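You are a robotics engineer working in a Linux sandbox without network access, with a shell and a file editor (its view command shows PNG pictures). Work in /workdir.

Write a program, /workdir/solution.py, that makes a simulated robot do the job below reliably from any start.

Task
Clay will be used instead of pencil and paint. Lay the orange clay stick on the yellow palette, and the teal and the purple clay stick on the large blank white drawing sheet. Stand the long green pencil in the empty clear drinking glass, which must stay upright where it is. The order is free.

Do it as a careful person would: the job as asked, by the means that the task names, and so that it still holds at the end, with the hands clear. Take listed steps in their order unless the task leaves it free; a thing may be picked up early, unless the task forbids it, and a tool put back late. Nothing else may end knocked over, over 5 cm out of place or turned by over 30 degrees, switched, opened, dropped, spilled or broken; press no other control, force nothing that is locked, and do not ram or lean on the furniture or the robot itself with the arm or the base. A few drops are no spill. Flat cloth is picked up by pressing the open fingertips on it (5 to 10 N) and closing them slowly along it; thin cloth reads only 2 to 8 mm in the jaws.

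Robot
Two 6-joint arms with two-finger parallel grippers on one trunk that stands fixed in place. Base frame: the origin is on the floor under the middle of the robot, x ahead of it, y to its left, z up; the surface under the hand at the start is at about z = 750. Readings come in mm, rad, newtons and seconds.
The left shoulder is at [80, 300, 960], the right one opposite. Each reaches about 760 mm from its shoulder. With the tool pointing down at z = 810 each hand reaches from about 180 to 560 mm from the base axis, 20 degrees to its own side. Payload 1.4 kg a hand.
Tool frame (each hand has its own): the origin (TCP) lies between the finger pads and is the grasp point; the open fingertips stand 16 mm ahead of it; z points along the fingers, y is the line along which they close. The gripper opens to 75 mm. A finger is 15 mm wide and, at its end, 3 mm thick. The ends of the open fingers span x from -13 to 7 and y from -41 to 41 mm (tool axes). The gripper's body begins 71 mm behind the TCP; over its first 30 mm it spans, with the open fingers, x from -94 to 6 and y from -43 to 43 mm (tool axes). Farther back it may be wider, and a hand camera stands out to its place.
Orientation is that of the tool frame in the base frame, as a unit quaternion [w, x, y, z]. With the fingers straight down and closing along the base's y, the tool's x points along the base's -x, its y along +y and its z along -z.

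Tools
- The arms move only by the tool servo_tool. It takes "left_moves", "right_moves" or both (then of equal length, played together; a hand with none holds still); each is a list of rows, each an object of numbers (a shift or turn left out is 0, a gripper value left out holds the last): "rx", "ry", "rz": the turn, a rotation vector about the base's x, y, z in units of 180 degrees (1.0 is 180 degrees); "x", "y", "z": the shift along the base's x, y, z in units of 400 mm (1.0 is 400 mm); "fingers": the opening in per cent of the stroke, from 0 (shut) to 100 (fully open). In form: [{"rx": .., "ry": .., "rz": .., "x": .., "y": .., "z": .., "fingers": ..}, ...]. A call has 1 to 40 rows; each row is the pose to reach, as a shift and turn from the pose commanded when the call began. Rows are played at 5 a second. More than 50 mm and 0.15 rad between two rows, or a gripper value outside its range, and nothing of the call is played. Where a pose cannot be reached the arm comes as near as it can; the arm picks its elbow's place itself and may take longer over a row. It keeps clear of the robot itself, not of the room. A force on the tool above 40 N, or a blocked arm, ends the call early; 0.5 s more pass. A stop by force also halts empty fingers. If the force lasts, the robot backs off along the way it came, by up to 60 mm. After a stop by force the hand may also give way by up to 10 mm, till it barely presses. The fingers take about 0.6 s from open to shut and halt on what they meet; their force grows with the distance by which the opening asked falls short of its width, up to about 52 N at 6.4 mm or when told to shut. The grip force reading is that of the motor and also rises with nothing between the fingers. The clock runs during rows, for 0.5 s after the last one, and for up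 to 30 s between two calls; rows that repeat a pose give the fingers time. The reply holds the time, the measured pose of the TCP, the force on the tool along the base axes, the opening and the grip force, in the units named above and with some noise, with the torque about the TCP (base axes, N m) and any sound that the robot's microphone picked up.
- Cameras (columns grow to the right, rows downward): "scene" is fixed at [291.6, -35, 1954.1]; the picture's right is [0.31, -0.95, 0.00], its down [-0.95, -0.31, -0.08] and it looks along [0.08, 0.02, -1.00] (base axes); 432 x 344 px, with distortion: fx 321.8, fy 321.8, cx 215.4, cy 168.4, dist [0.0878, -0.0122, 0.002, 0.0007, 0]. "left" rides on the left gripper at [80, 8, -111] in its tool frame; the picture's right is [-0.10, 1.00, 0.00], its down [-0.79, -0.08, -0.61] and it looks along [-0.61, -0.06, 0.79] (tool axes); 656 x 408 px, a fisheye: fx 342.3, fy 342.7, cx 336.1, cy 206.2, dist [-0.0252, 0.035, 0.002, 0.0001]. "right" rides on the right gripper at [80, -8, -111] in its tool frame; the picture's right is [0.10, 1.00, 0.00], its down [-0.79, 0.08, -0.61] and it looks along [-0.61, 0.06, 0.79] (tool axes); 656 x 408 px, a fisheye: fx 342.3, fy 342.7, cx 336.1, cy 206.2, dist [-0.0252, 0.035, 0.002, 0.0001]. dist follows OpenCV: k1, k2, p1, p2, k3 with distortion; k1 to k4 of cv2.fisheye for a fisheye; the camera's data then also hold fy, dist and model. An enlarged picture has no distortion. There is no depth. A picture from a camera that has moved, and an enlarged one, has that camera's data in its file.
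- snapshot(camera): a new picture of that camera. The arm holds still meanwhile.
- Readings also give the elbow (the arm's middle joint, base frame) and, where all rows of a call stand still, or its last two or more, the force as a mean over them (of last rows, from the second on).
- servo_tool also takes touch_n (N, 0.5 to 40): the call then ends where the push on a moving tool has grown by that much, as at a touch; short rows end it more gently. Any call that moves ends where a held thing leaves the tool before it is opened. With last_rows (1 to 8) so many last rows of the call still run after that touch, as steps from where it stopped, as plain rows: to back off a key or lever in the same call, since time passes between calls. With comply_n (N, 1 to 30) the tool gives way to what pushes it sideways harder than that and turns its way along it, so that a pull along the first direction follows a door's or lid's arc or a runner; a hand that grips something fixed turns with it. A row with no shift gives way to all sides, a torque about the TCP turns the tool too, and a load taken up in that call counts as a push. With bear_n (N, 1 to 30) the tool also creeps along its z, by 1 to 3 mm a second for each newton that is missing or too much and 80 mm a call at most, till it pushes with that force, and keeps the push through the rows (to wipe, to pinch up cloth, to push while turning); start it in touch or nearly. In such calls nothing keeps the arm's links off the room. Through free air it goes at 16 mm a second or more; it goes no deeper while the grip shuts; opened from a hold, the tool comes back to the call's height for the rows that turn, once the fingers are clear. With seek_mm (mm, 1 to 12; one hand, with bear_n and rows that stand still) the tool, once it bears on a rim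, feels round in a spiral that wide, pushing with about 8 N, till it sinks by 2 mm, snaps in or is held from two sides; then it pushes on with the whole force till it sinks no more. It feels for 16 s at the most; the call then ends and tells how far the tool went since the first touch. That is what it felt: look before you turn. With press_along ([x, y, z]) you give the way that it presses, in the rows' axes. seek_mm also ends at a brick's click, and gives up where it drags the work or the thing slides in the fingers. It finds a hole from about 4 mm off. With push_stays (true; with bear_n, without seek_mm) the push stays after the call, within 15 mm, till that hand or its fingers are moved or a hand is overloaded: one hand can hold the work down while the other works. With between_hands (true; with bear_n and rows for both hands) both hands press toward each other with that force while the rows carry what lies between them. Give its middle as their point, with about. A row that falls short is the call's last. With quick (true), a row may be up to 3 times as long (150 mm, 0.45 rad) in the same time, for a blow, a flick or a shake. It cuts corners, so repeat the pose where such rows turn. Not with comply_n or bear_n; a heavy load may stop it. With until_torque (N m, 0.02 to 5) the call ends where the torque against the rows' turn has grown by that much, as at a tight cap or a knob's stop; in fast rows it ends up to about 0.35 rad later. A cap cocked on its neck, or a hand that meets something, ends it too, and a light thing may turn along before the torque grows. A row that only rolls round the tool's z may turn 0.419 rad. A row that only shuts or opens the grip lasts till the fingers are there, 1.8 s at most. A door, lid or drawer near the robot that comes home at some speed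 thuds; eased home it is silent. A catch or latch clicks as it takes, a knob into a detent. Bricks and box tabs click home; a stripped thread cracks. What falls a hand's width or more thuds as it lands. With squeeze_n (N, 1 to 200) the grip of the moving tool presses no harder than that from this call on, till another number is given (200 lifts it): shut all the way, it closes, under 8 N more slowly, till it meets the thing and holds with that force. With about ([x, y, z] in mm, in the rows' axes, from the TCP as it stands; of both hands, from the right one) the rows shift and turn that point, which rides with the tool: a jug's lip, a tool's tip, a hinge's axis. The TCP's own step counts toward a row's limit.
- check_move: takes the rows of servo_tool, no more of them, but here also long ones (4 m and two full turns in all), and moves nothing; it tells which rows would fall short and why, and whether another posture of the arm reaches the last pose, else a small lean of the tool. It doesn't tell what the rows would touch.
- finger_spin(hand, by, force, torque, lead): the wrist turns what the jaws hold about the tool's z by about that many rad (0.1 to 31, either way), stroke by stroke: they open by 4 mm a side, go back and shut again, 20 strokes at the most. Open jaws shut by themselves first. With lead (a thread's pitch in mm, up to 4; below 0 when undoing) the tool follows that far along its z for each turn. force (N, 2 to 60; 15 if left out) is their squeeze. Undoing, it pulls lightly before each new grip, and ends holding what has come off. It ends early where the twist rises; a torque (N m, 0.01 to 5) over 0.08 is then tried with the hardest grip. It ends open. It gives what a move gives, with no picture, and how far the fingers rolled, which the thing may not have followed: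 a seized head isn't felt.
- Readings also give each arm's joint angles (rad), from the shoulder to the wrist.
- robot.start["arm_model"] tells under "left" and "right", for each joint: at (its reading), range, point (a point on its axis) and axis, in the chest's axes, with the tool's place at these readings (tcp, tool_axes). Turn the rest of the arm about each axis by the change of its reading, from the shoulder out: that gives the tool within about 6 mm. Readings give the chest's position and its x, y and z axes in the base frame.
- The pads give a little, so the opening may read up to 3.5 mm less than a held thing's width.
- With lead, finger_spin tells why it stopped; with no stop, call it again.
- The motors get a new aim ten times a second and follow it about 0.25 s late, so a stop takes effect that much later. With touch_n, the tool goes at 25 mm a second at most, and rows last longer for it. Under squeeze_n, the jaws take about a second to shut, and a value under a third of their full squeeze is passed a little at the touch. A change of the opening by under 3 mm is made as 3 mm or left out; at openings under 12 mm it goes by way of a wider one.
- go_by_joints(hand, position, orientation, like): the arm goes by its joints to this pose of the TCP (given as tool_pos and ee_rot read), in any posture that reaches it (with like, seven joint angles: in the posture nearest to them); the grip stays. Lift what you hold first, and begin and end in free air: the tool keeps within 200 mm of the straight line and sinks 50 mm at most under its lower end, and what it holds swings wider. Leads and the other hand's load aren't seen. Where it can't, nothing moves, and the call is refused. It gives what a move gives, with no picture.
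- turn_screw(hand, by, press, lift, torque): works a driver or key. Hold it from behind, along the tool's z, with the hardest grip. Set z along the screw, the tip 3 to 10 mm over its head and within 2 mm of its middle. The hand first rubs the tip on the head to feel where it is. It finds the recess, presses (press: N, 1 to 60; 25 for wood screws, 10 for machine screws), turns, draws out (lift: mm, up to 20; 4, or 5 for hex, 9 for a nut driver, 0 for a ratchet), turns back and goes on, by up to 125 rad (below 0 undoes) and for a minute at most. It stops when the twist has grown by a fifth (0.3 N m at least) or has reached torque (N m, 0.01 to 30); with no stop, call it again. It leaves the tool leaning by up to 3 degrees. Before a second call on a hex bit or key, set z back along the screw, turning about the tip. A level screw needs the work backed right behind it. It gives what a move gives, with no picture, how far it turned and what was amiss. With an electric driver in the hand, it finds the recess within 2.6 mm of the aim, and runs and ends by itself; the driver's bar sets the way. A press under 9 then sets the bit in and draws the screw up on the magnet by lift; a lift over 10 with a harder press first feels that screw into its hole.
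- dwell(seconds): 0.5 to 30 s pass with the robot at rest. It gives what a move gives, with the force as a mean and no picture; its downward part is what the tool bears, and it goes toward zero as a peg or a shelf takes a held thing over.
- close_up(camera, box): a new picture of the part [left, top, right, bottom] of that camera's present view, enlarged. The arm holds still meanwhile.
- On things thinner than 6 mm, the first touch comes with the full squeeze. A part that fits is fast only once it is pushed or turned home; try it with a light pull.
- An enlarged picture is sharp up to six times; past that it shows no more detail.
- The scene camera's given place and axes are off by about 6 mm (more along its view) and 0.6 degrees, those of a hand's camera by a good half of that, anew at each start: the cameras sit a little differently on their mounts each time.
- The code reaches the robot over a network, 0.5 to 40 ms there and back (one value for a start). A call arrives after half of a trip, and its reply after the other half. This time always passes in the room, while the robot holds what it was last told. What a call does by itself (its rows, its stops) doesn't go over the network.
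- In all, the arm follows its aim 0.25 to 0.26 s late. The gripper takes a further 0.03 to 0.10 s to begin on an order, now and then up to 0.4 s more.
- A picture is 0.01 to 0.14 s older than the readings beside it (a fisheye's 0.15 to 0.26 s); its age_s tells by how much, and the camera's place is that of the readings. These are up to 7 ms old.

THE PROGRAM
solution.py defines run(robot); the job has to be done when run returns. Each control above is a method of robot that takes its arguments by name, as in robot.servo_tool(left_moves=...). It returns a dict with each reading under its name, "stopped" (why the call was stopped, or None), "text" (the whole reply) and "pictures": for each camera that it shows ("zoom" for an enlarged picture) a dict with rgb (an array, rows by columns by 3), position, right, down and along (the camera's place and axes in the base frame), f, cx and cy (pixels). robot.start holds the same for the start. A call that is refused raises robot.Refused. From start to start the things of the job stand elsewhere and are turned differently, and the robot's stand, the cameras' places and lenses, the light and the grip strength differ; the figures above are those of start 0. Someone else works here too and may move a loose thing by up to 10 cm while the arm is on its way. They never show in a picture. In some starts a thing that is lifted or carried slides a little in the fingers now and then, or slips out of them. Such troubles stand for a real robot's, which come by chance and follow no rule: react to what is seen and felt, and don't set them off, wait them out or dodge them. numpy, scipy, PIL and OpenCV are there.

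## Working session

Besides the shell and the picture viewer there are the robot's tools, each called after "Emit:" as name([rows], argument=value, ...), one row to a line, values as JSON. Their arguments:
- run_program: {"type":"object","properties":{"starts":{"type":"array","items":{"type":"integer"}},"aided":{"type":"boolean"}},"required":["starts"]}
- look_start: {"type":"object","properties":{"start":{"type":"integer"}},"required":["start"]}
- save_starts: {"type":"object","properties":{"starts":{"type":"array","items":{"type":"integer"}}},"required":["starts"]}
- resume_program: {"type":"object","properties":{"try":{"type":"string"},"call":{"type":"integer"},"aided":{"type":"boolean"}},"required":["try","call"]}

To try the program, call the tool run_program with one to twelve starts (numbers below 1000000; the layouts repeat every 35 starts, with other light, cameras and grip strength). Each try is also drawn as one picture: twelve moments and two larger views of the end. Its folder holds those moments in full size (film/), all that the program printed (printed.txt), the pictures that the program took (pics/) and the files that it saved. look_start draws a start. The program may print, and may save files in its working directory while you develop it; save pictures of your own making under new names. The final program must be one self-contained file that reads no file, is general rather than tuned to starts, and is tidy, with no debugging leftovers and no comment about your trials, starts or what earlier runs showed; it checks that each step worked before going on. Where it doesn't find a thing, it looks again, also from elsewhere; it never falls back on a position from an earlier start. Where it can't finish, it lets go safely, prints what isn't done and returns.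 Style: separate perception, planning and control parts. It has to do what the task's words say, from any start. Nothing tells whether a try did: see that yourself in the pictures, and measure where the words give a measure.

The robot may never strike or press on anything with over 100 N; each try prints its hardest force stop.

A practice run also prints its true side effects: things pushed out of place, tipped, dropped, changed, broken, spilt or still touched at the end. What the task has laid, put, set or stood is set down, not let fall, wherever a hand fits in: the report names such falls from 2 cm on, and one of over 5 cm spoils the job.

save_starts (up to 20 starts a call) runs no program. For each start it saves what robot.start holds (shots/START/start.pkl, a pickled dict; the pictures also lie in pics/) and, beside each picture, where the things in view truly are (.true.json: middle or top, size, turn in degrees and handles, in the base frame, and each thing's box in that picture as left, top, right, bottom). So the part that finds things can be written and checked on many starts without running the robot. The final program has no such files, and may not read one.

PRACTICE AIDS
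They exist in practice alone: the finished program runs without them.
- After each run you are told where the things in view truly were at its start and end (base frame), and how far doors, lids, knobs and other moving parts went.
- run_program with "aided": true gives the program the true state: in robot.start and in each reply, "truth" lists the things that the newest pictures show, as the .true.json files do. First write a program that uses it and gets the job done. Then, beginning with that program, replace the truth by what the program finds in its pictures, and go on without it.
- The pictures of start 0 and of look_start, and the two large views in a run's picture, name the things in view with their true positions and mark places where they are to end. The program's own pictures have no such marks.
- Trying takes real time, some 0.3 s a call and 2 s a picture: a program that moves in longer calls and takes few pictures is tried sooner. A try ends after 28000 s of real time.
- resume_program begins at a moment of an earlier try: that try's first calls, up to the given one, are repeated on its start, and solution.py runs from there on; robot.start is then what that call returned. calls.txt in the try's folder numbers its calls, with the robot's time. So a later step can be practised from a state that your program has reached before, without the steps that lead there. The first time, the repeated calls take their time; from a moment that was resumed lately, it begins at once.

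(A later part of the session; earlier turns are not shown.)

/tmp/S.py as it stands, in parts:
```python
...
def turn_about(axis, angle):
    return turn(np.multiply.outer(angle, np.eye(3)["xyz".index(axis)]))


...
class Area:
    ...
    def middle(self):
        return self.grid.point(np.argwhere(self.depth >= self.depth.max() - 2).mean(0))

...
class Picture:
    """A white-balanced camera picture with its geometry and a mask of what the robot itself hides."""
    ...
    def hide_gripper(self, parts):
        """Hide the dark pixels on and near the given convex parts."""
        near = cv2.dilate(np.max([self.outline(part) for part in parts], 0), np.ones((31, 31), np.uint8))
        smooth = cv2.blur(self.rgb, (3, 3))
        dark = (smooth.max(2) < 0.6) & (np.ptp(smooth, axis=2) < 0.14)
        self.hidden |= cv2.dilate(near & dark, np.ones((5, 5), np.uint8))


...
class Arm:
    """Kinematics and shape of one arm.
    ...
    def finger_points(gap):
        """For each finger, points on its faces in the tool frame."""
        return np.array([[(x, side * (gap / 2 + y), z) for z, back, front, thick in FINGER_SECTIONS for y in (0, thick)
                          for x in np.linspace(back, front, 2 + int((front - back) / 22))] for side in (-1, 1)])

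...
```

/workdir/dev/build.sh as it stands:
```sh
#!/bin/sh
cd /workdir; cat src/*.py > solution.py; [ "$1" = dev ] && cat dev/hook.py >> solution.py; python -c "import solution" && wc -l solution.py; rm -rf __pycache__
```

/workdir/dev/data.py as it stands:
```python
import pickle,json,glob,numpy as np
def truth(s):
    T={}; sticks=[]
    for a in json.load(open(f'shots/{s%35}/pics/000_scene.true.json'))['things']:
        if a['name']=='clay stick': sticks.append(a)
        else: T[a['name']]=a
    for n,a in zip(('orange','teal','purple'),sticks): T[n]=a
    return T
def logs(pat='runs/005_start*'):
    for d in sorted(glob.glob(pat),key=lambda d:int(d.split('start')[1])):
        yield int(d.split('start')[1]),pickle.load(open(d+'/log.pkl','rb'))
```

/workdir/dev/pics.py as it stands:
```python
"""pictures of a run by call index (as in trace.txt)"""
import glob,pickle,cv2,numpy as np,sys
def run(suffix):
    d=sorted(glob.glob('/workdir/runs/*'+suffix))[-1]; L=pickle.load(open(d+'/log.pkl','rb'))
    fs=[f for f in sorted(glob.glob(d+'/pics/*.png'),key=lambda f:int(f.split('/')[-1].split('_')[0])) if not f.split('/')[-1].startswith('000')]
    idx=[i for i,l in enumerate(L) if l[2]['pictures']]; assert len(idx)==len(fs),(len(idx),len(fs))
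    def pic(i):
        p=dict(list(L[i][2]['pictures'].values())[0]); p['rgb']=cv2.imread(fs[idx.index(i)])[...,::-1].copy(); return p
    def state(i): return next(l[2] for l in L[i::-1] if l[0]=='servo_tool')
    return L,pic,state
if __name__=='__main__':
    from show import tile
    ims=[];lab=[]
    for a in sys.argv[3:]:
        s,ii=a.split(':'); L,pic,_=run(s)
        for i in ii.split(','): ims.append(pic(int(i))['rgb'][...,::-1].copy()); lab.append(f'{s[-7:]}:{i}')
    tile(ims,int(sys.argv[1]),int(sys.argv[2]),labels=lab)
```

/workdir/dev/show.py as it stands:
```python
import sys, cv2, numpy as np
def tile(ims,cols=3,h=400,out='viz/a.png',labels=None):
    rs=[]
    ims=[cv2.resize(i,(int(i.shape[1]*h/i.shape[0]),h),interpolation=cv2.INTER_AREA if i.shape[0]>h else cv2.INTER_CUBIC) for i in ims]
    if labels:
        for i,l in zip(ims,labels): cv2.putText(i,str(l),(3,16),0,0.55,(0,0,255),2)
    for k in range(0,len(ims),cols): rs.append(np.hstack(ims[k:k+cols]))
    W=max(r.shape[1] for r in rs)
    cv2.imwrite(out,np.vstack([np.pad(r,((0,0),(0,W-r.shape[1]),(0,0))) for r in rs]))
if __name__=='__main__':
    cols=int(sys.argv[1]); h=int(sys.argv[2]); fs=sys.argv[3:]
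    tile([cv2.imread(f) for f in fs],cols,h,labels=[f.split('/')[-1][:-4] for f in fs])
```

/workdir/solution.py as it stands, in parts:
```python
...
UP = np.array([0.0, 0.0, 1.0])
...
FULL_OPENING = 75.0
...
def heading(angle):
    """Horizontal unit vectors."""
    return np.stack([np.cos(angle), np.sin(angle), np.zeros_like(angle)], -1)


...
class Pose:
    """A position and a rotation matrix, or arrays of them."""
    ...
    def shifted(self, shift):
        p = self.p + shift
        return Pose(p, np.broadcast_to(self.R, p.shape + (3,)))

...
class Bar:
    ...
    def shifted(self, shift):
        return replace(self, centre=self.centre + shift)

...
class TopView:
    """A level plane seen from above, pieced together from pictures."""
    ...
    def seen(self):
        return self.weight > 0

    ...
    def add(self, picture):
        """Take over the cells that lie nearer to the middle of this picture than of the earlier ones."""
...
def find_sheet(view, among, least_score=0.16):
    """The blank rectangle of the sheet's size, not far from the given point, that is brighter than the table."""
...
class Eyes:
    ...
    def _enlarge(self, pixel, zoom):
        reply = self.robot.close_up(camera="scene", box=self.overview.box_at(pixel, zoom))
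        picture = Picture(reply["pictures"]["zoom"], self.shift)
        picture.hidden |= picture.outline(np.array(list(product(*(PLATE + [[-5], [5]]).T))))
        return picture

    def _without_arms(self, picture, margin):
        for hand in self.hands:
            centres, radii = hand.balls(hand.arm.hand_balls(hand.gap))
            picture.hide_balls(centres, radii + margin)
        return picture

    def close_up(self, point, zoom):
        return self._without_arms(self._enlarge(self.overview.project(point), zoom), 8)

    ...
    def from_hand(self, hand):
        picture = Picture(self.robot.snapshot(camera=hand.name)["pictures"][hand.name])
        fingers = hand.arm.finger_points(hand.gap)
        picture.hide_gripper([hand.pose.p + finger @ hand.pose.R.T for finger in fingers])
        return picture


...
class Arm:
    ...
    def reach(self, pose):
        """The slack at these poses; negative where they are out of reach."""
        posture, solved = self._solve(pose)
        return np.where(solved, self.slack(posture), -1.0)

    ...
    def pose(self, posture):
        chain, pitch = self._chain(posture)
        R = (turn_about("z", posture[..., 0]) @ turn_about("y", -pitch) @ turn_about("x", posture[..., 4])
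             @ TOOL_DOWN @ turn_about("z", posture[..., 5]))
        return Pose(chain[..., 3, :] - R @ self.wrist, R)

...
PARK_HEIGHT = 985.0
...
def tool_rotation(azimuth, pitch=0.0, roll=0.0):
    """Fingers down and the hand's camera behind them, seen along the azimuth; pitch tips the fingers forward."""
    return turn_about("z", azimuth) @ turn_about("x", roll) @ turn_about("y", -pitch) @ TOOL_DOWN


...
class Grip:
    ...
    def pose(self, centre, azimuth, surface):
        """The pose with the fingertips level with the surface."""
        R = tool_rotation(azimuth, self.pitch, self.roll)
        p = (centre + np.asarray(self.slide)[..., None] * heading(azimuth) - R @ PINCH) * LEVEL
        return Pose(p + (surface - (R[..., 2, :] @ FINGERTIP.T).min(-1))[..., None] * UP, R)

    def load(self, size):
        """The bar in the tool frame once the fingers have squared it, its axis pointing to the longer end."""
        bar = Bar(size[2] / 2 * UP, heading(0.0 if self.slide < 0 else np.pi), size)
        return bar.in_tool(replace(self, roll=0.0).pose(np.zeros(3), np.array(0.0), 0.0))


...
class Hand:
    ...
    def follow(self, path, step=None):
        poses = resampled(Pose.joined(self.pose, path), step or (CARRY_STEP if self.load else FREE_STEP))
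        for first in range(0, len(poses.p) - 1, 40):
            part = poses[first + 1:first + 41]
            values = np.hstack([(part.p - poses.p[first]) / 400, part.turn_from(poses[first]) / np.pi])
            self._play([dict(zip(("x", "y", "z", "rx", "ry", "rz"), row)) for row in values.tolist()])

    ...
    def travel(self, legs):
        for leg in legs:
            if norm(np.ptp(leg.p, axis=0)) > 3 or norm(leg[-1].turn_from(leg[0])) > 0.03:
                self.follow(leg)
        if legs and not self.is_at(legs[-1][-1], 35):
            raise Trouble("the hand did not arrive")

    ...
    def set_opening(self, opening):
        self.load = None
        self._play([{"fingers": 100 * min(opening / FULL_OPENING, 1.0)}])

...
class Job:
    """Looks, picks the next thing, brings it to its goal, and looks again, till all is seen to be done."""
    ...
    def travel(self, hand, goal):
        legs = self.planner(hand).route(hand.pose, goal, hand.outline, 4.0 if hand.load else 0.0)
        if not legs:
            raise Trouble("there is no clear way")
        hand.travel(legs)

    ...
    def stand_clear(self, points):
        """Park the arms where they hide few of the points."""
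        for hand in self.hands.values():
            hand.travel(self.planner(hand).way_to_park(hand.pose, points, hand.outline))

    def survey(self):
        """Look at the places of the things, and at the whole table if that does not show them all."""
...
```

View /workdir/runs/008_start57/film.png

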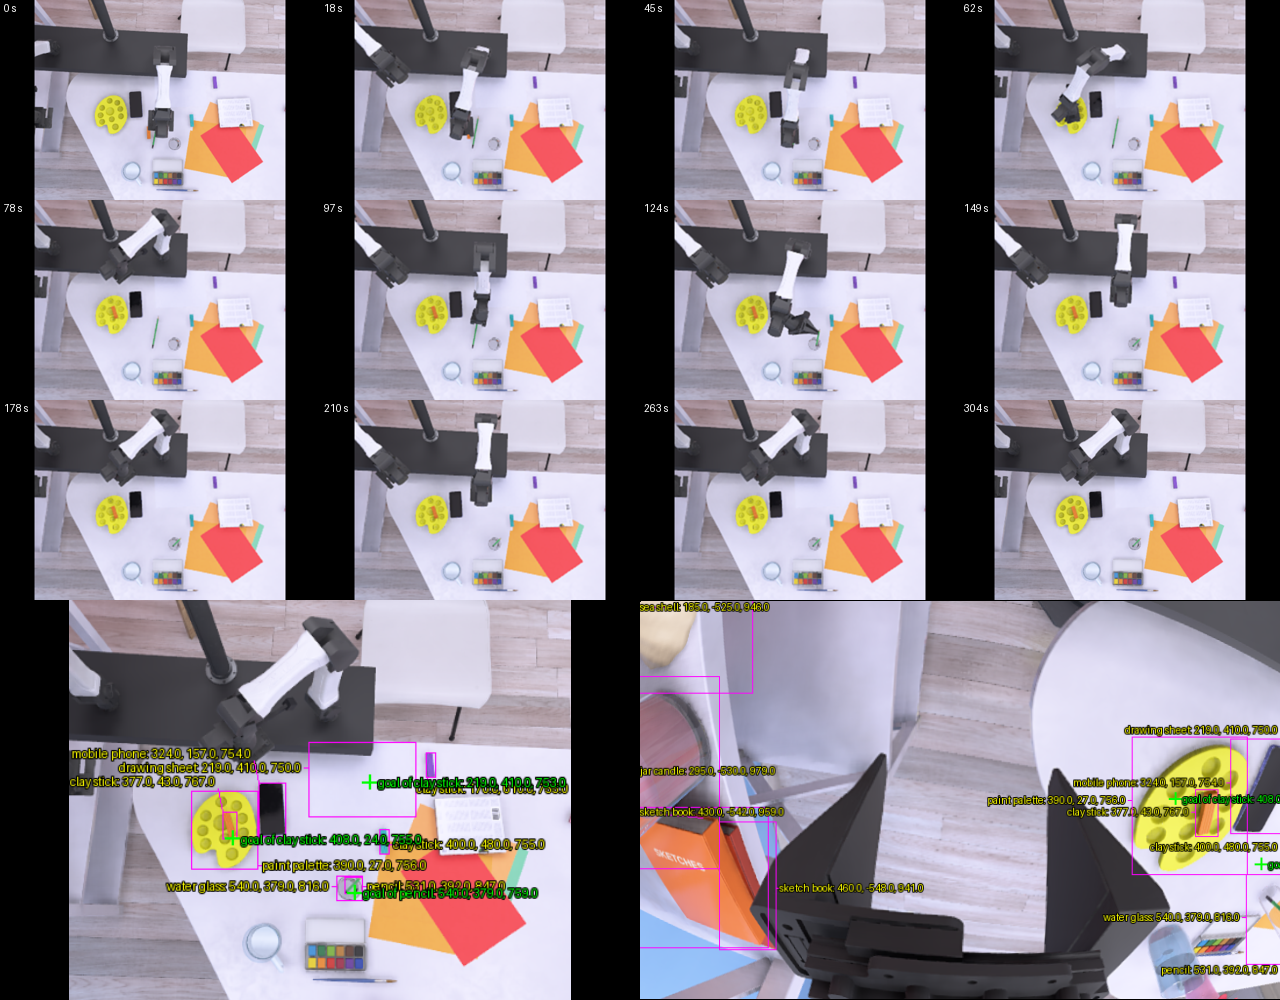

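```bash
cd /workdir && cat > dev/replay.py <<'E'
"""rebuild survey views from a run's log"""
import sys; sys.path[:0]=['/workdir','/workdir/dev']
import numpy as np,cv2,pickle
import solution as S
from pics import run
class FakeRobot:
    Refused=RuntimeError
    def __init__(s,suffix):
        s.L,s.pic,s.state=run(suffix); n=int(suffix.split('start')[1]); s.start=pickle.load(open(f'/workdir/shots/{n%35}/start.pkl','rb'))
def job(suffix,i,shift=(0,0,0)):
    r=FakeRobot(suffix); j=S.Job(r); j.link.readings=r.state(i); j.eyes.shift=np.array(shift,float); return j
def picture(j,i):
    r=j.link.robot; j.link.readings=r.state(i)
    if r.L[i][0]=='snapshot':
        r.snapshot=lambda **k:{'pictures':{k['camera']:r.pic(i)}}; return j.eyes.from_hand(j.hands[r.L[i][1]['camera']])
    r.close_up=lambda **k:{'pictures':{'zoom':r.pic(i)}}
    return j.eyes._without_arms(j.eyes._enlarge(np.array([100,100]),2.5),14)
def views(j,a,b):
    table,rims=(S.TopView(*S.WORKSPACE,z,1.25) for z in (755,882))
    for i in range(a,b):
        if j.link.robot.L[i][0]=='close_up': p=picture(j,i); table.add(p); rims.add(p)
    return table,rims,p.position
def img(view,lo=0.,hi=1.1): return (np.clip((view.rgb*view.seen[...,None]-lo)/(hi-lo),0,1)[...,::-1]*255).astype(np.uint8)
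E
cat > /tmp/a.py <<'E'
import sys; sys.path[:0]=['/workdir/dev']
from replay import *
from show import tile
j=job('008_start57',12); t,r,cam=views(j,2,12)
sl=(np.clip(np.dstack([t.slope/0.004,0*t.slope[...,:1]])+.5,0,1)*255).astype(np.uint8)
tile([img(t,.8,1.1)[:500,400:],sl[:500,400:]],2,560)
for ls in (0.1,0.05):
    a=S.find_sheet(t,np.array([400,300,750]),ls); print(a and a.middle)
E
python /tmp/a.py
```

```text
[451.63934426 335.16393443 750.        ]
[451.63934426 335.16393443 750.        ]
```

View /workdir/viz/a.png

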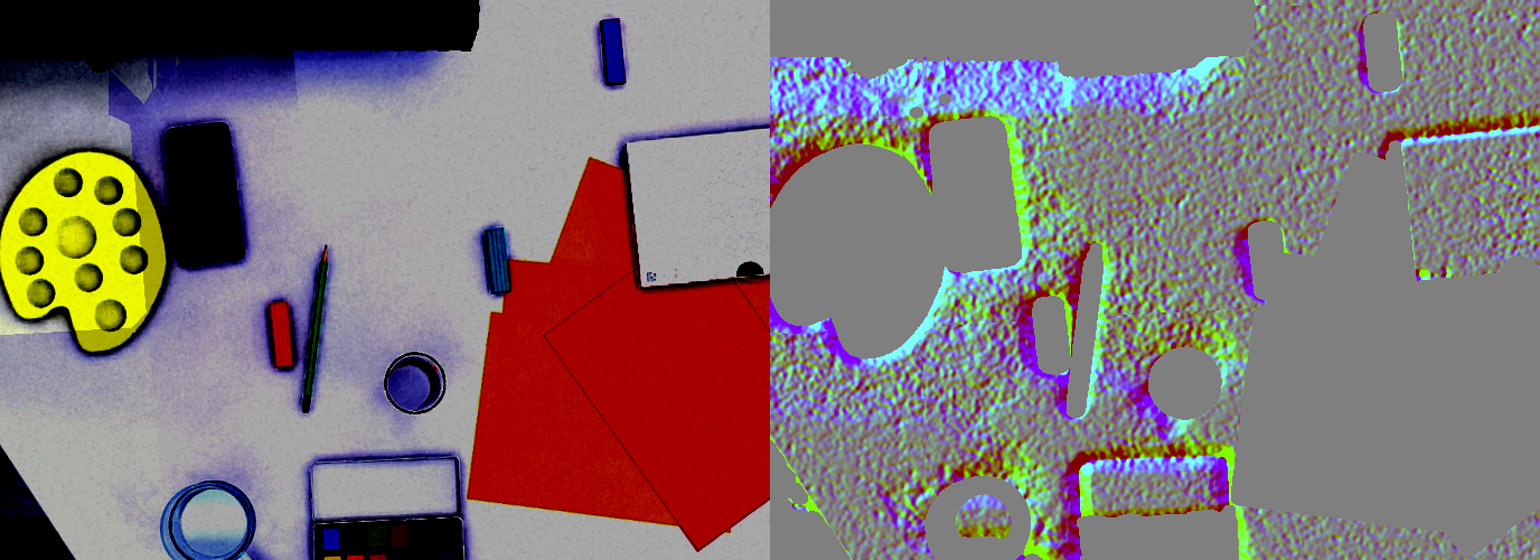

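```bash
cd /workdir && cat > /tmp/a.py <<'E'
import sys; sys.path[:0]=['/workdir/dev']
from replay import *
from show import tile
L,pic,state=run('008_start57'); ims=[];lab=[]
for i in range(0,160):
    if L[i][0] in('close_up','snapshot') and (i<17 or i>28):
        p=pic(i)['rgb']; g=p.astype(float).mean(2)
        print(i,L[i][1].get('box',L[i][1]['camera']),'mean %.0f med %.0f p90 %.0f p99 %.0f sat %.2f'%(g.mean(),np.median(g),np.percentile(g,90),np.percentile(g,99),(p.min(2)>=250).mean()))
        if L[i][0]=='snapshot' or i<12: ims.append(p[...,::-1].copy()); lab.append(str(i))
tile(ims[:20],5,200,labels=lab)
E
python /tmp/a.py
```

```text
4 [0, 103, 172, 240] mean 177 med 194 p90 244 p99 252 sat 0.01
5 [0, 206, 172, 344] mean 207 med 197 p90 254 p99 255 sat 0.21
6 [129, 103, 302, 240] mean 199 med 234 p90 255 p99 255 sat 0.32
7 [129, 206, 302, 344] mean 230 med 251 p90 255 p99 255 sat 0.46
8 [259, 103, 432, 240] mean 230 med 253 p90 255 p99 255 sat 0.61
9 [259, 206, 432, 344] mean 217 med 252 p90 255 p99 255 sat 0.52
11 [0, 103, 172, 240] mean 176 med 194 p90 239 p99 251 sat 0.00
14 left mean 173 med 187 p90 235 p99 241 sat 0.00
16 [109, 158, 282, 296] mean 218 med 246 p90 255 p99 255 sat 0.29
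30 left mean 173 med 186 p90 234 p99 241 sat 0.00
31 [187, 203, 295, 289] mean 207 med 238 p90 253 p99 255 sat 0.13
35 left mean 168 med 188 p90 229 p99 236 sat 0.00
45 left mean 162 med 185 p90 223 p99 233 sat 0.00
55 left mean 157 med 171 p90 235 p99 244 sat 0.00
56 [187, 203, 295, 289] mean 228 med 248 p90 255 p99 255 sat 0.34
68 [0, 103, 172, 240] mean 176 med 193 p90 244 p99 250 sat 0.00
69 [0, 206, 172, 344] mean 207 med 197 p90 254 p99 255 sat 0.17
70 [129, 103, 302, 240] mean 191 med 221 p90 255 p99 255 sat 0.26
71 [129, 206, 302, 344] mean 229 med 249 p90 255 p99 255 sat 0.39
72 [259, 103, 432, 240] mean 230 med 253 p90 255 p99 255 sat 0.59
75 [0, 103, 172, 240] mean 174 med 193 p90 239 p99 250 sat 0.00
76 [129, 103, 302, 240] mean 197 med 237 p90 255 p99 255 sat 0.30
77 [259, 206, 432, 344] mean 217 med 252 p90 255 p99 255 sat 0.52
80 left mean 164 med 179 p90 228 p99 242 sat 0.00
81 [186, 204, 294, 290] mean 226 med 245 p90 255 p99 255 sat 0.27
85 left mean 179 med 199 p90 238 p99 253 sat 0.01
97 left mean 169 med 188 p90 220 p99 238 sat 0.00
100 left mean 169 med 190 p90 226 p99 243 sat 0.00
110 left mean 174 med 194 p90 228 p99 245 sat 0.00
115 [186, 204, 294, 290] mean 221 med 243 p90 254 p99 255 sat 0.24
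119 [197, 212, 284, 281] mean 203 med 241 p90 254 p99 255 sat 0.21
121 [197, 212, 284, 281] mean 204 med 241 p90 254 p99 255 sat 0.22
139 [0, 103, 172, 240] mean 175 med 193 p90 240 p99 247 sat 0.00
140 [0, 206, 172, 344] mean 206 med 197 p90 254 p99 255 sat 0.16
141 [129, 103, 302, 240] mean 191 med 220 p90 255 p99 255 sat 0.26
142 [129, 206, 302, 344] mean 230 med 249 p90 255 p99 255 sat 0.40
143 [259, 103, 432, 240] mean 230 med 253 p90 255 p99 255 sat 0.59
146 [0, 103, 172, 240] mean 174 med 192 p90 242 p99 251 sat 0.00
147 [129, 103, 302, 240] mean 198 med 239 p90 255 p99 255 sat 0.31
148 [259, 206, 432, 344] mean 217 med 252 p90 255 p99 255 sat 0.52
149 [0, 103, 172, 240] mean 174 med 192 p90 242 p99 251 sat 0.00
150 [0, 206, 172, 344] mean 207 med 197 p90 254 p99 255 sat 0.20
151 [129, 103, 302, 240] mean 198 med 239 p90 255 p99 255 sat 0.31
152 [129, 206, 302, 344] mean 231 med 251 p90 255 p99 255 sat 0.43
153 [259, 103, 432, 240] mean 230 med 253 p90 255 p99 255 sat 0.60
156 [0, 103, 172, 240] mean 175 med 193 p90 240 p99 248 sat 0.00
157 [129, 103, 302, 240] mean 191 med 221 p90 255 p99 255 sat 0.26
158 [259, 206, 432, 344] mean 216 med 251 p90 255 p99 255 sat 0.51
159 [0, 103, 172, 240] mean 175 med 193 p90 240 p99 247 sat 0.00
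```

View /workdir/viz/a.png

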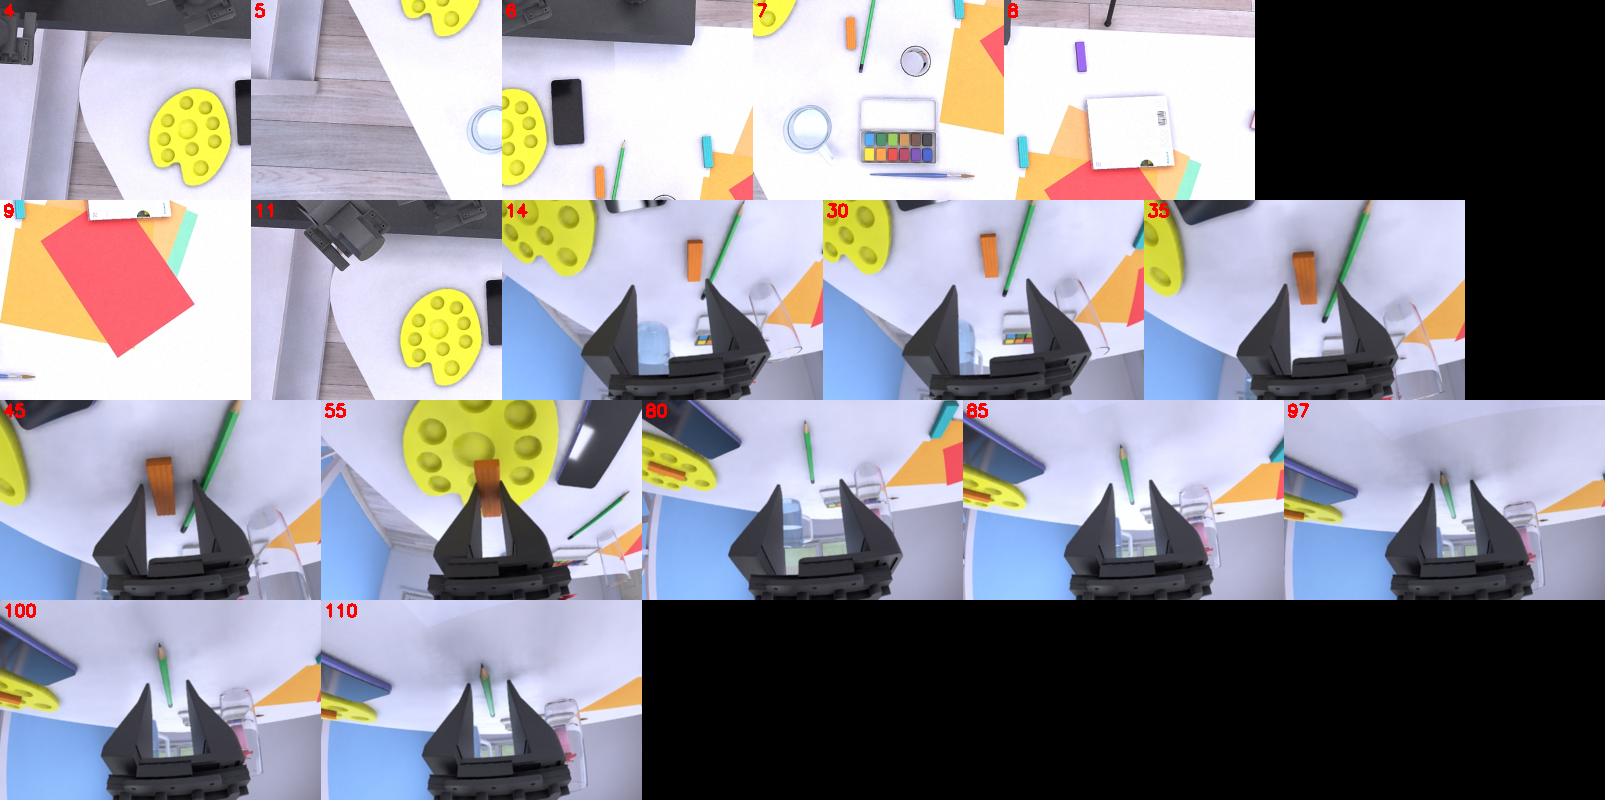

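```bash
cd /workdir && cat > /tmp/a.py <<'E'
import sys,glob; sys.path[:0]=['/workdir/dev']
import cv2,numpy as np
rows=[]
for s in range(35):
    r=[]
    for c in ('scene','left','right'):
        p=cv2.imread(f'/workdir/shots/{s}/pics/000_{c}.png'); r.append('%.2f'%(p.min(2)>=250).mean())
    rows.append(f"{s}:"+'/'.join(r))
print('  '.join(rows))
E
python /tmp/a.py
cat src/*.py > solution.py; cat >> solution.py <<'E'


def run(robot):
    job = Job(robot)
    for hand in job.hands.values():
        hand.follow(hand.pose.shifted(max(PARK_HEIGHT - hand.pose.p[2], 0) * UP))
    job.survey()
    sheet = next(t for t in robot.start["truth"] if t["name"] == "drawing sheet")
    c = np.array(sheet["corners"]); mid = np.array(sheet["centre"])
    job.stand_clear(np.vstack([c, mid]))
    for zoom in (4, 6, 10):
        job.eyes.close_up((c[0] + c[1]) / 2 if zoom > 4 else mid, zoom)
    hand = job.hands["left"]
    hand.set_opening(FULL_OPENING)
    for z, r, a in ((1080, 260, -48), (1080, 260, -16), (1080, 260, 16), (1080, 260, 48), (1000, 300, -30)):
        goal = Pose(hand.arm.base + r * heading(np.radians(a)) + z * UP, tool_rotation(np.radians(a), np.radians(-5)))
        try:
            job.travel(hand, goal)
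            job.eyes.from_hand(hand)
        except Trouble as e:
            print(z, r, a, e, hand.arm.reach(goal))
E
cat dev/hook.py >> solution.py
```

```text
0:0.00/0.00/0.03  1:0.00/0.00/0.19  2:0.00/0.05/0.00  3:0.01/0.34/0.00  4:0.00/0.00/0.00  5:0.12/0.06/0.00  6:0.01/0.02/0.00  7:0.30/0.27/0.04  8:0.00/0.10/0.00  9:0.01/0.03/0.02  10:0.00/0.02/0.00  11:0.10/0.00/0.41  12:0.00/0.00/0.04  13:0.28/0.04/0.01  14:0.00/0.02/0.00  15:0.00/0.27/0.08  16:0.01/0.06/0.00  17:0.00/0.19/0.04  18:0.00/0.00/0.03  19:0.01/0.00/0.11  20:0.01/0.00/0.00  21:0.02/0.04/0.00  22:0.00/0.01/0.01  23:0.00/0.02/0.00  24:0.00/0.01/0.00  25:0.00/0.18/0.00  26:0.00/0.02/0.00  27:0.05/0.05/0.07  28:0.00/0.00/0.00  29:0.00/0.02/0.00  30:0.00/0.00/0.00  31:0.00/0.00/0.00  32:0.03/0.01/0.05  33:0.00/0.01/0.03  34:0.20/0.00/0.00
```

Emit:
run_program(starts=[57,3,34,13], aided=true)

```text
start 57: the program ran to its end; ended at 15 s after 16 calls; force stops 0; side effects: none; picture: runs/009_start57/film.png
truly, at the start (base frame, mm): clay stick middle [480.0, 240.0, 755.0]; paint palette middle [389.0, 22.0, 756.0], turned -76.0 degrees; clay stick middle [400.0, 480.0, 755.0]; drawing sheet middle [219.0, 410.0, 750.0], its own corners [[310.0, 568.0, 750.0], [101.0, 548.0, 750.0], [129.0, 252.0, 750.0], [338.0, 272.0, 750.0]], 100% lying open; clay stick middle [170.0, 610.0, 755.0]; pencil middle [473.0, 278.0, 753.0], turned 172.0 degrees; water glass middle [540.0, 379.0, 816.0], turned 56.0 degrees; mobile phone middle [324.0, 157.0, 754.0], turned -173.0 degrees; phone power button middle [316.0, 121.0, 754.0], slid to -0.0 (shut 0.0, open 1.0); sketch book middle [430.0, -542.0, 959.0], turned 92.0 degrees; sketch book middle [460.0, -548.0, 941.0], turned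 90.0 degrees; water jug middle [703.0, 180.0, 815.0], turned -140.0 degrees; paint box middle [685.0, 355.0, 758.0], turned 92.0 degrees; paper sheet middle [516.0, 629.0, 751.0], its own corners [[635.0, 767.0, 750.0], [425.0, 787.0, 751.0], [399.0, 491.0, 755.0], [607.0, 471.0, 750.0]], 100% lying open; paper sheet middle [580.0, 605.0, 750.0], its own corners [[704.0, 738.0, 750.0], [496.0, 767.0, 751.0], [455.0, 473.0, 750.0], [663.0, 444.0, 750.0]], 100% lying open; pale paper sheet middle [436.0, 685.0, 750.0], its own corners [[587.0, 786.0, 750.0], [391.0, 861.0, 750.0], [284.0, 584.0, 750.0], [480.0, 508.0, 750.0]], 100% lying open
truly, at the end (base frame, mm): clay stick middle [480.0, 240.0, 755.0]; paint palette middle [389.0, 22.0, 756.0], turned -76.0 degrees; clay stick middle [400.0, 480.0, 755.0]; drawing sheet middle [219.0, 410.0, 750.0], its own corners [[310.0, 568.0, 750.0], [101.0, 548.0, 750.0], [129.0, 252.0, 750.0], [338.0, 272.0, 750.0]], 100% lying open; clay stick middle [170.0, 610.0, 755.0]; pencil middle [473.0, 278.0, 753.0], turned 172.0 degrees; water glass middle [540.0, 379.0, 816.0], turned 56.0 degrees; mobile phone middle [324.0, 157.0, 754.0], turned -173.0 degrees
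truly, parts that move: phone power button slides from 0 (shut) to 1 (open) mm: -0 at the start, -0 to -0 on the way, -0 at the end
1080 260 -48 there is no clear way -0.2985057972504839
1080 260 -16 there is no clear way -0.2985057972504839
1080 260 16 there is no clear way -0.29850579725048376
1080 260 48 there is no clear way -0.2985057972504839
1000 300 -30 there is no clear way 0.0035716898208770775
calls 16 real 18s

start 3: the program ran to its end; ended at 15 s after 19 calls; force stops 0; side effects: none; picture: runs/009_start3/film.png
truly, at the start (base frame, mm): clay stick middle [474.0, -205.0, 755.0]; paint palette middle [310.0, -369.0, 756.0], turned -130.0 degrees; clay stick middle [587.0, 21.0, 755.0]; drawing sheet middle [410.0, 99.0, 750.0], its own corners [[585.0, 147.0, 750.0], [423.0, 281.0, 750.0], [234.0, 52.0, 750.0], [396.0, -82.0, 750.0]], 100% lying open; clay stick middle [516.0, 276.0, 755.0]; pencil middle [460.0, -35.0, 753.0], turned 40.0 degrees; water glass middle [629.0, -127.0, 816.0], turned 35.0 degrees; mobile phone middle [305.0, -153.0, 754.0], turned 142.0 degrees; phone power button middle [273.0, -174.0, 754.0], slid to -0.0 (shut 0.0, open 1.0); water jug middle [589.0, -405.0, 815.0], turned 175.0 degrees; phone volume button middle [250.0, -155.0, 754.0], slid to -0.0 (shut 0.0, open 1.0); paint box middle [700.0, -269.0, 758.0], turned 47.0 degrees; modelling clay box middle [717.0, 231.0, 760.0], turned 140.0 degrees; clay tray middle [717.0, 230.0, 754.0], slid to -0.0 (shut 0.0, open 150.0); pale paper sheet middle [757.0, 141.0, 750.0], its own corners [[935.0, 105.0, 750.0], [850.0, 297.0, 750.0], [579.0, 176.0, 750.0], [664.0, -16.0, 750.0]], 100% lying open; clay box flap middle [778.0, 180.0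, 759.0], turned to 0.0 degrees (shut 0.0, open 170.0)
truly, at the end (base frame, mm): clay stick middle [474.0, -205.0, 755.0]; paint palette middle [310.0, -369.0, 756.0], turned -130.0 degrees; clay stick middle [587.0, 21.0, 755.0]; drawing sheet middle [410.0, 99.0, 750.0], its own corners [[585.0, 147.0, 750.0], [423.0, 281.0, 750.0], [234.0, 52.0, 750.0], [396.0, -82.0, 750.0]], 100% lying open; clay stick middle [516.0, 276.0, 755.0]; pencil middle [460.0, -35.0, 753.0], turned 40.0 degrees; water glass middle [629.0, -127.0, 816.0], turned 35.0 degrees; mobile phone middle [305.0, -153.0, 754.0], turned 142.0 degrees
truly, parts that move: phone power button slides from 0 (shut) to 1 (open) mm: -0 at the start, -0 to -0 on the way, -0 at the end; phone volume button slides from 0 (shut) to 1 (open) mm: -0 at the start, -0 to -0 on the way, -0 at the end; clay tray slides from 0 (shut) to 150 (open) mm: -0 at the start, -0 to -0 on the way, -0 at the end; clay box flap turns from 0 (shut) to 170 (open) degrees: 0 at the start, 0 to 0 on the way, 0 at the end
1080 260 -48 there is no clear way -0.2993483715268211
1080 260 -16 there is no clear way -0.2993483715268211
1080 260 16 there is no clear way -0.2993483715268211
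1080 260 48 there is no clear way -0.2993483715268211
1000 300 -30 there is no clear way 0.0028357456394355607
calls 19 real 19s

start 34: the program ran to its end; ended at 24 s after 21 calls; force stops 0; side effects: none; picture: runs/009_start34/film.png
truly, at the start (base frame, mm): clay stick middle [480.0, 240.0, 755.0]; paint palette middle [428.0, -21.0, 756.0], turned 1.0 degrees; clay stick middle [400.0, 480.0, 755.0]; drawing sheet middle [219.0, 410.0, 750.0], its own corners [[310.0, 568.0, 750.0], [101.0, 548.0, 750.0], [129.0, 252.0, 750.0], [338.0, 272.0, 750.0]], 100% lying open; clay stick middle [170.0, 610.0, 755.0]; pencil middle [488.0, 273.0, 753.0], turned 0.0 degrees; water glass middle [455.0, 406.0, 816.0], turned 97.0 degrees; mobile phone middle [324.0, 157.0, 754.0], turned -173.0 degrees; phone power button middle [316.0, 121.0, 754.0], slid to -0.0 (shut 0.0, open 1.0); sketch book middle [430.0, -542.0, 959.0], turned 92.0 degrees; sketch book middle [460.0, -548.0, 941.0], turned 90.0 degrees; water jug middle [703.0, 180.0, 815.0], turned -140.0 degrees; paint box middle [685.0, 355.0, 758.0], turned 92.0 degrees; paper sheet middle [516.0, 629.0, 751.0], its own corners [[635.0, 767.0, 750.0], [425.0, 787.0, 751.0], [399.0, 491.0, 755.0], [607.0, 471.0, 750.0]], 100% lying open; paper sheet middle [580.0, 605.0, 750.0], its own corners [[704.0, 738.0, 750.0], [496.0, 767.0, 751.0], [455.0, 473.0, 750.0], [663.0, 444.0, 750.0]], 100% lying open; pale paper sheet middle [436.0, 685.0, 750.0], its own corners [[587.0, 786.0, 750.0], [391.0, 861.0, 750.0], [284.0, 584.0, 750.0], [480.0, 508.0, 750.0]], 100% lying open
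truly, at the end (base frame, mm): clay stick middle [480.0, 240.0, 755.0]; paint palette middle [428.0, -21.0, 756.0], turned 1.0 degrees; clay stick middle [400.0, 480.0, 755.0]; drawing sheet middle [219.0, 410.0, 750.0], its own corners [[310.0, 568.0, 750.0], [101.0, 548.0, 750.0], [129.0, 252.0, 750.0], [338.0, 272.0, 750.0]], 100% lying open; clay stick middle [170.0, 610.0, 755.0]; pencil middle [488.0, 273.0, 753.0], turned 0.0 degrees; water glass middle [455.0, 406.0, 816.0], turned 97.0 degrees; jar candle middle [295.0, -530.0, 979.0], turned 180.0 degrees; sea shell middle [185.0, -525.0, 946.0], turned 98.0 degrees; mobile phone middle [324.0, 157.0, 754.0], turned -173.0 degrees; sketch book middle [430.0, -542.0, 959.0], turned 92.0 degrees; sketch book middle [460.0, -548.0, 941.0], turned 90.0 degrees
truly, parts that move: phone power button slides from 0 (shut) to 1 (open) mm: -0 at the start, -0 to -0 on the way, -0 at the end
1080 260 -48 there is no clear way -0.29780788074017583
1080 260 -16 there is no clear way -0.29780788074017583
1080 260 16 there is no clear way -0.29780788074017583
1080 260 48 there is no clear way -0.29780788074017583
1000 300 -30 there is no clear way 0.004036406367862511
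calls 21 real 25s

start 13: the program ran to its end; ended at 22 s after 25 calls; force stops 0; side effects: none; picture: runs/009_start13/film.png
truly, at the start (base frame, mm): clay stick middle [509.0, -170.0, 755.0]; paint palette middle [344.0, -329.0, 756.0], turned -34.0 degrees; clay stick middle [622.0, 57.0, 755.0]; drawing sheet middle [445.0, 135.0, 750.0], its own corners [[621.0, 182.0, 750.0], [459.0, 316.0, 750.0], [270.0, 87.0, 750.0], [431.0, -47.0, 750.0]], 100% lying open; clay stick middle [552.0, 311.0, 755.0]; pencil middle [542.0, -57.0, 753.0], turned -155.0 degrees; water glass middle [648.0, -94.0, 816.0], turned -58.0 degrees; phone power button middle [309.0, -138.0, 754.0], slid to -0.0 (shut 0.0, open 1.0); mobile phone middle [340.0, -118.0, 754.0], turned 142.0 degrees; water jug middle [624.0, -370.0, 815.0], turned 175.0 degrees; phone volume button middle [285.0, -120.0, 754.0], slid to -0.0 (shut 0.0, open 1.0); modelling clay box middle [752.0, 266.0, 760.0], turned 140.0 degrees; paint box middle [736.0, -234.0, 758.0], turned 47.0 degrees; clay tray middle [752.0, 266.0, 754.0], slid to -0.0 (shut 0.0, open 150.0); pale paper sheet middle [792.0, 176.0, 750.0], its own corners [[971.0, 140.0, 750.0], [885.0, 332.0, 750.0], [614.0, 212.0, 750.0], [699.0, 20.0, 750.0]], 100% lying open; clay box flap middle [813.0, 215.0, 759.0], turned to 0.0 degrees (shut 0.0, open 170.0)
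truly, at the end (base frame, mm): clay stick middle [509.0, -170.0, 755.0]; paint palette middle [344.0, -329.0, 756.0], turned -34.0 degrees; clay stick middle [622.0, 57.0, 755.0]; drawing sheet middle [445.0, 135.0, 750.0], its own corners [[621.0, 182.0, 750.0], [459.0, 316.0, 750.0], [270.0, 87.0, 750.0], [431.0, -47.0, 750.0]], 100% lying open; clay stick middle [552.0, 311.0, 755.0]; pencil middle [542.0, -57.0, 753.0], turned -155.0 degrees; water glass middle [648.0, -94.0, 816.0], turned -58.0 degrees; mobile phone middle [340.0, -118.0, 754.0], turned 142.0 degrees; water jug middle [624.0, -370.0, 815.0], turned 175.0 degrees
truly, parts that move: phone power button slides from 0 (shut) to 1 (open) mm: -0 at the start, -0 to -0 on the way, -0 at the end; phone volume button slides from 0 (shut) to 1 (open) mm: -0 at the start, -0 to -0 on the way, -0 at the end; clay tray slides from 0 (shut) to 150 (open) mm: -0 at the start, -0 to -0 on the way, -0 at the end; clay box flap turns from 0 (shut) to 170 (open) degrees: 0 at the start, 0 to 0 on the way, 0 at the end
1080 260 -48 there is no clear way -0.2987068364450346
1080 260 -16 there is no clear way -0.29870683644503415
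1080 260 16 there is no clear way -0.2987068364450346
1080 260 48 there is no clear way -0.2987068364450346
1000 300 -30 there is no clear way 0.0033796573017375597
calls 25 real 25s
```

```bash
cd /workdir && cat > /tmp/a.py <<'E'
import sys; sys.path[:0]=['/workdir/dev']
from replay import *
from show import tile
ims=[];lab=[]
for s in (57,34,13):
    L,pic,state=run(f'009_start{s}'); idx=[i for i,l in enumerate(L) if l[0]=='close_up'][-3:]
    for i in idx:
        p=pic(i)['rgb']; g=p.astype(float).mean(2); print(s,L[i][1]['box'],'mean %.0f med %.0f sat %.2f'%(g.mean(),np.median(g),(p.min(2)>=250).mean()),np.median(p.reshape(-1,3),0))
        m=np.median(g); ims.append(np.clip((cv2.blur(p[...,::-1].astype(np.float32),(5,5))-m)*8+128,0,255).astype(np.uint8)); lab.append(f'{s}:{i}')
tile(ims,5,230,labels=lab)
j=job('009_start57',12); a=j.hands['left'].arm; print(np.degrees(a.limits).round())
for z in (950,1000,1050,1100):
  for r in (200,300,400):
    print(z,r,[round(float(a.reach(S.Pose(a.base+[r,0,z],S.tool_rotation(0.,np.radians(p))))),2) for p in (0,10,20,30)],[round(float(a.reach(S.Pose(a.base+[r,0,z],S.turn_about('y',-np.radians(p))@S.tool_rotation(np.radians(q))))),2) for q,p in ((90,20),(90,30),(135,30),(160,30),(160,40))])
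E
python /tmp/a.py
```

```text
57 [204, 113, 312, 199] mean 224 med 253 sat 0.62 [253. 253. 254.]
57 [220, 98, 292, 155] mean 176 med 191 sat 0.27 [195. 182. 195.]
57 [235, 110, 278, 144] mean 170 med 187 sat 0.22 [192. 178. 190.]
34 [100, 160, 208, 246] mean 212 med 245 sat 0.06 [244. 237. 255.]
34 [121, 206, 193, 263] mean 145 med 99 sat 0.02 [ 99.  95. 102.]
34 [135, 217, 178, 251] mean 115 med 89 sat 0.00 [89. 86. 92.]
13 [131, 178, 239, 264] mean 247 med 247 sat 0.00 [241. 247. 255.]
13 [153, 232, 225, 289] mean 216 med 241 sat 0.00 [232. 238. 254.]
13 [167, 243, 210, 278] mean 223 med 242 sat 0.00 [233. 238. 255.]
[[-173.  148.]
 [-178.   28.]
 [ -12.  161.]
 [-164.   12.]
 [ -88.   88.]
 [-118.  118.]]
950 200 [0.33, 0.46, 0.59, 0.64] [0.55, 0.51, -0.01, -0.57, -0.55]
950 300 [0.3, 0.49, 0.69, 0.88] [0.66, 0.66, -0.16, -0.66, -0.66]
950 400 [0.08, 0.36, 0.63, 0.89] [0.61, 0.61, -0.2, -0.69, -0.69]
1000 200 [0.13, 0.26, 0.39, 0.52] [0.36, 0.49, -0.01, -0.57, -0.55]
1000 300 [0.1, 0.29, 0.49, 0.68] [0.52, 0.66, -0.16, -0.66, -0.66]
1000 400 [-0.2, 0.15, 0.43, 0.69] [0.53, 0.61, -0.2, -0.69, -0.69]
1050 200 [-0.06, 0.07, 0.21, 0.35] [0.19, 0.32, -0.01, -0.57, -0.55]
1050 300 [-0.12, 0.08, 0.29, 0.49] [0.33, 0.53, -0.16, -0.66, -0.66]
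1050 400 [-1.0, -0.15, 0.2, 0.48] [0.32, 0.59, -0.2, -0.69, -0.69]
1100 200 [-0.27, -0.13, 0.02, 0.17] [0.01, 0.16, -0.01, -0.57, -0.55]
1100 300 [-0.4, -0.15, 0.07, 0.29] [0.13, 0.34, -0.16, -0.66, -0.66]
1100 400 [-1.0, -1.0, -0.13, 0.25] [0.09, 0.38, -0.2, -0.69, -0.69]
```

View /workdir/viz/a.png

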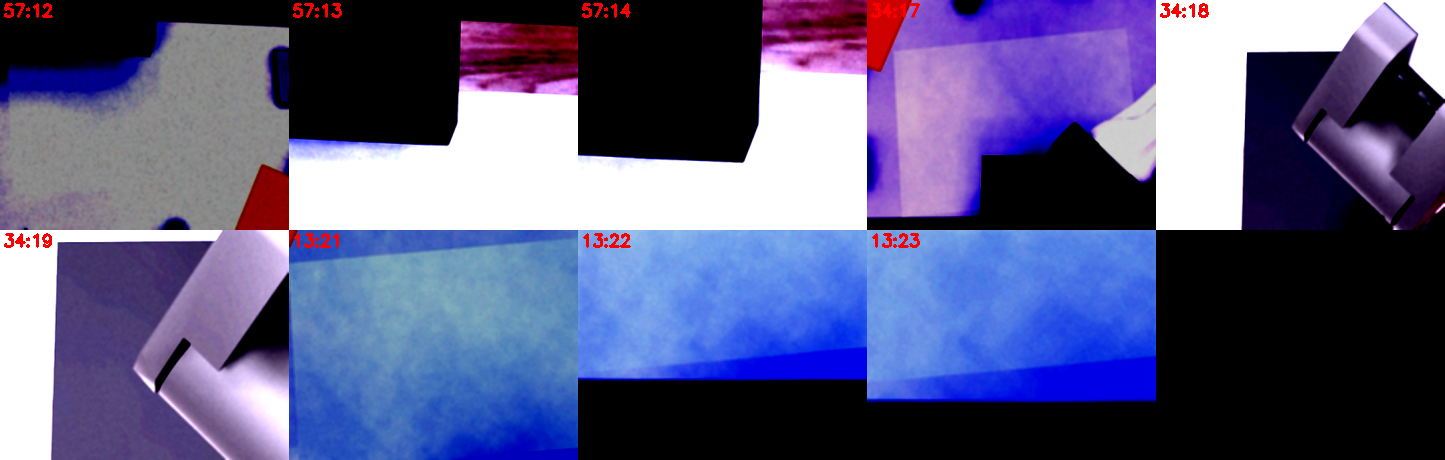

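```bash
cd /workdir && dev/build.sh dev && cat > /tmp/a.py <<'E'
import sys,glob; sys.path[:0]=['/workdir/dev']
from replay import *
from show import tile
from data import truth
ims=[];lab=[]
for s in (1,2,5,7,10,12,18,22,24,29,31,34):
    L=pickle.load(open(f'/workdir/runs/005_start{s}/log.pkl','rb'))
    for tag,rep,st in L:
        if tag!='left': continue
        p=rep['pictures']['left']; P=S.Picture(p)
        w,x,y,z=st['left_ee_rot']; pose=S.Pose(np.array(st['left_tool_pos']),S.Rotation.from_quat([x,y,z,w]).as_matrix())
        P.hide_gripper([pose.p+f@pose.R.T for f in S.Arm.finger_points(st['left_finger_gap'])])
        v=S.TopView(*S.WORKSPACE,750,1.25); v.add(P)
        sh=truth(s)['drawing sheet']; a=S.find_sheet(v,np.array([450,150,750]),0.05)
        print(s,pose.p,np.round(pose.R[:,0],1),'true',sh['centre'],a and a.middle.round())
        sl=(np.clip(np.dstack([v.slope/0.004,0*v.slope[...,:1]])+.5,0,1)*255).astype(np.uint8)
        ims.append(sl[:450,350:1050]); lab.append(str(s))
tile(ims[:12],4,255,labels=lab)
E
python /tmp/a.py
```

```text
1617 solution.py
1 [429.4 148.8 961.2] [-1. -0. -0.] true [269.0, 360.0, 750.0] [597.  57. 750.]
1 [518.8 198.3 942.6] [-0.6  0.8 -0.3] true [269.0, 360.0, 750.0] [636.  79. 750.]
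2 [430.1 149.1 963.5] [-1. -0. -0.] true [410.0, 99.0, 750.0] [414.  89. 750.]
2 [517.7 199.5 938.5] [-0.6  0.7 -0.3] true [410.0, 99.0, 750.0] [417.  90. 750.]
5 [429.7 150.5 962.8] [-1.  0. -0.] true [410.0, 99.0, 750.0] [409.  99. 750.]
5 [520.1 198.1 943.7] [-0.6  0.7 -0.3] true [410.0, 99.0, 750.0] [420. 115. 750.]
7 [428.4 150.2 964.1] [-1.  0. -0.] true [410.0, 99.0, 750.0] [406.  96. 750.]
7 [519.4 199.  939.9] [-0.6  0.7 -0.3] true [410.0, 99.0, 750.0] [385.   0. 750.]
10 [428.4 147.3 962.2] [-1. -0. -0.] true [445.0, 135.0, 750.0] [734. 348. 750.]
10 [519.5 200.7 941.5] [-0.6  0.7 -0.3] true [445.0, 135.0, 750.0] [457. 150. 750.]
12 [428.3 149.5 964.2] [-1. -0. -0.] true [374.0, 64.0, 750.0] [650. 307. 750.]
12 [520.8 199.2 944.5] [-0.6  0.7 -0.3] true [374.0, 64.0, 750.0] [357.  -4. 750.]
18 [431.8 147.7 960.3] [-1. -0. -0.] true [410.0, 99.0, 750.0] [409.  89. 750.]
18 [519.  202.1 943.7] [-0.6  0.7 -0.3] true [410.0, 99.0, 750.0] [404.  85. 750.]
22 [424.9 150.3 961.8] [-1.  0. -0.] true [219.0, 410.0, 750.0] [743. -39. 750.]
22 [519.7 199.3 942. ] [-0.6  0.7 -0.3] true [219.0, 410.0, 750.0] [599.  -8. 750.]
24 [425.  150.1 961.7] [-1.  0. -0.] true [219.0, 410.0, 750.0] [719. -30. 750.]
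24 [519.3 197.3 942.5] [-0.6  0.7 -0.3] true [219.0, 410.0, 750.0] [ 243. -115.  750.]
29 [427.5 149.4 964.4] [-1.  0. -0.] true [374.0, 64.0, 750.0] [609. 295. 750.]
29 [521.4 200.2 942.1] [-0.6  0.7 -0.3] true [374.0, 64.0, 750.0] [354.  64. 750.]
31 [430.8 151.4 961.2] [-1. -0. -0.] true [374.0, 64.0, 750.0] [394.  56. 750.]
31 [519.  199.6 942.2] [-0.6  0.7 -0.3] true [374.0, 64.0, 750.0] [398.  57. 750.]
34 [430.5 147.5 962.6] [-1. -0. -0.] true [219.0, 410.0, 750.0] [641. -61. 750.]
34 [518.5 200.  941.4] [-0.6  0.8 -0.3] true [219.0, 410.0, 750.0] [647.  87. 750.]
```

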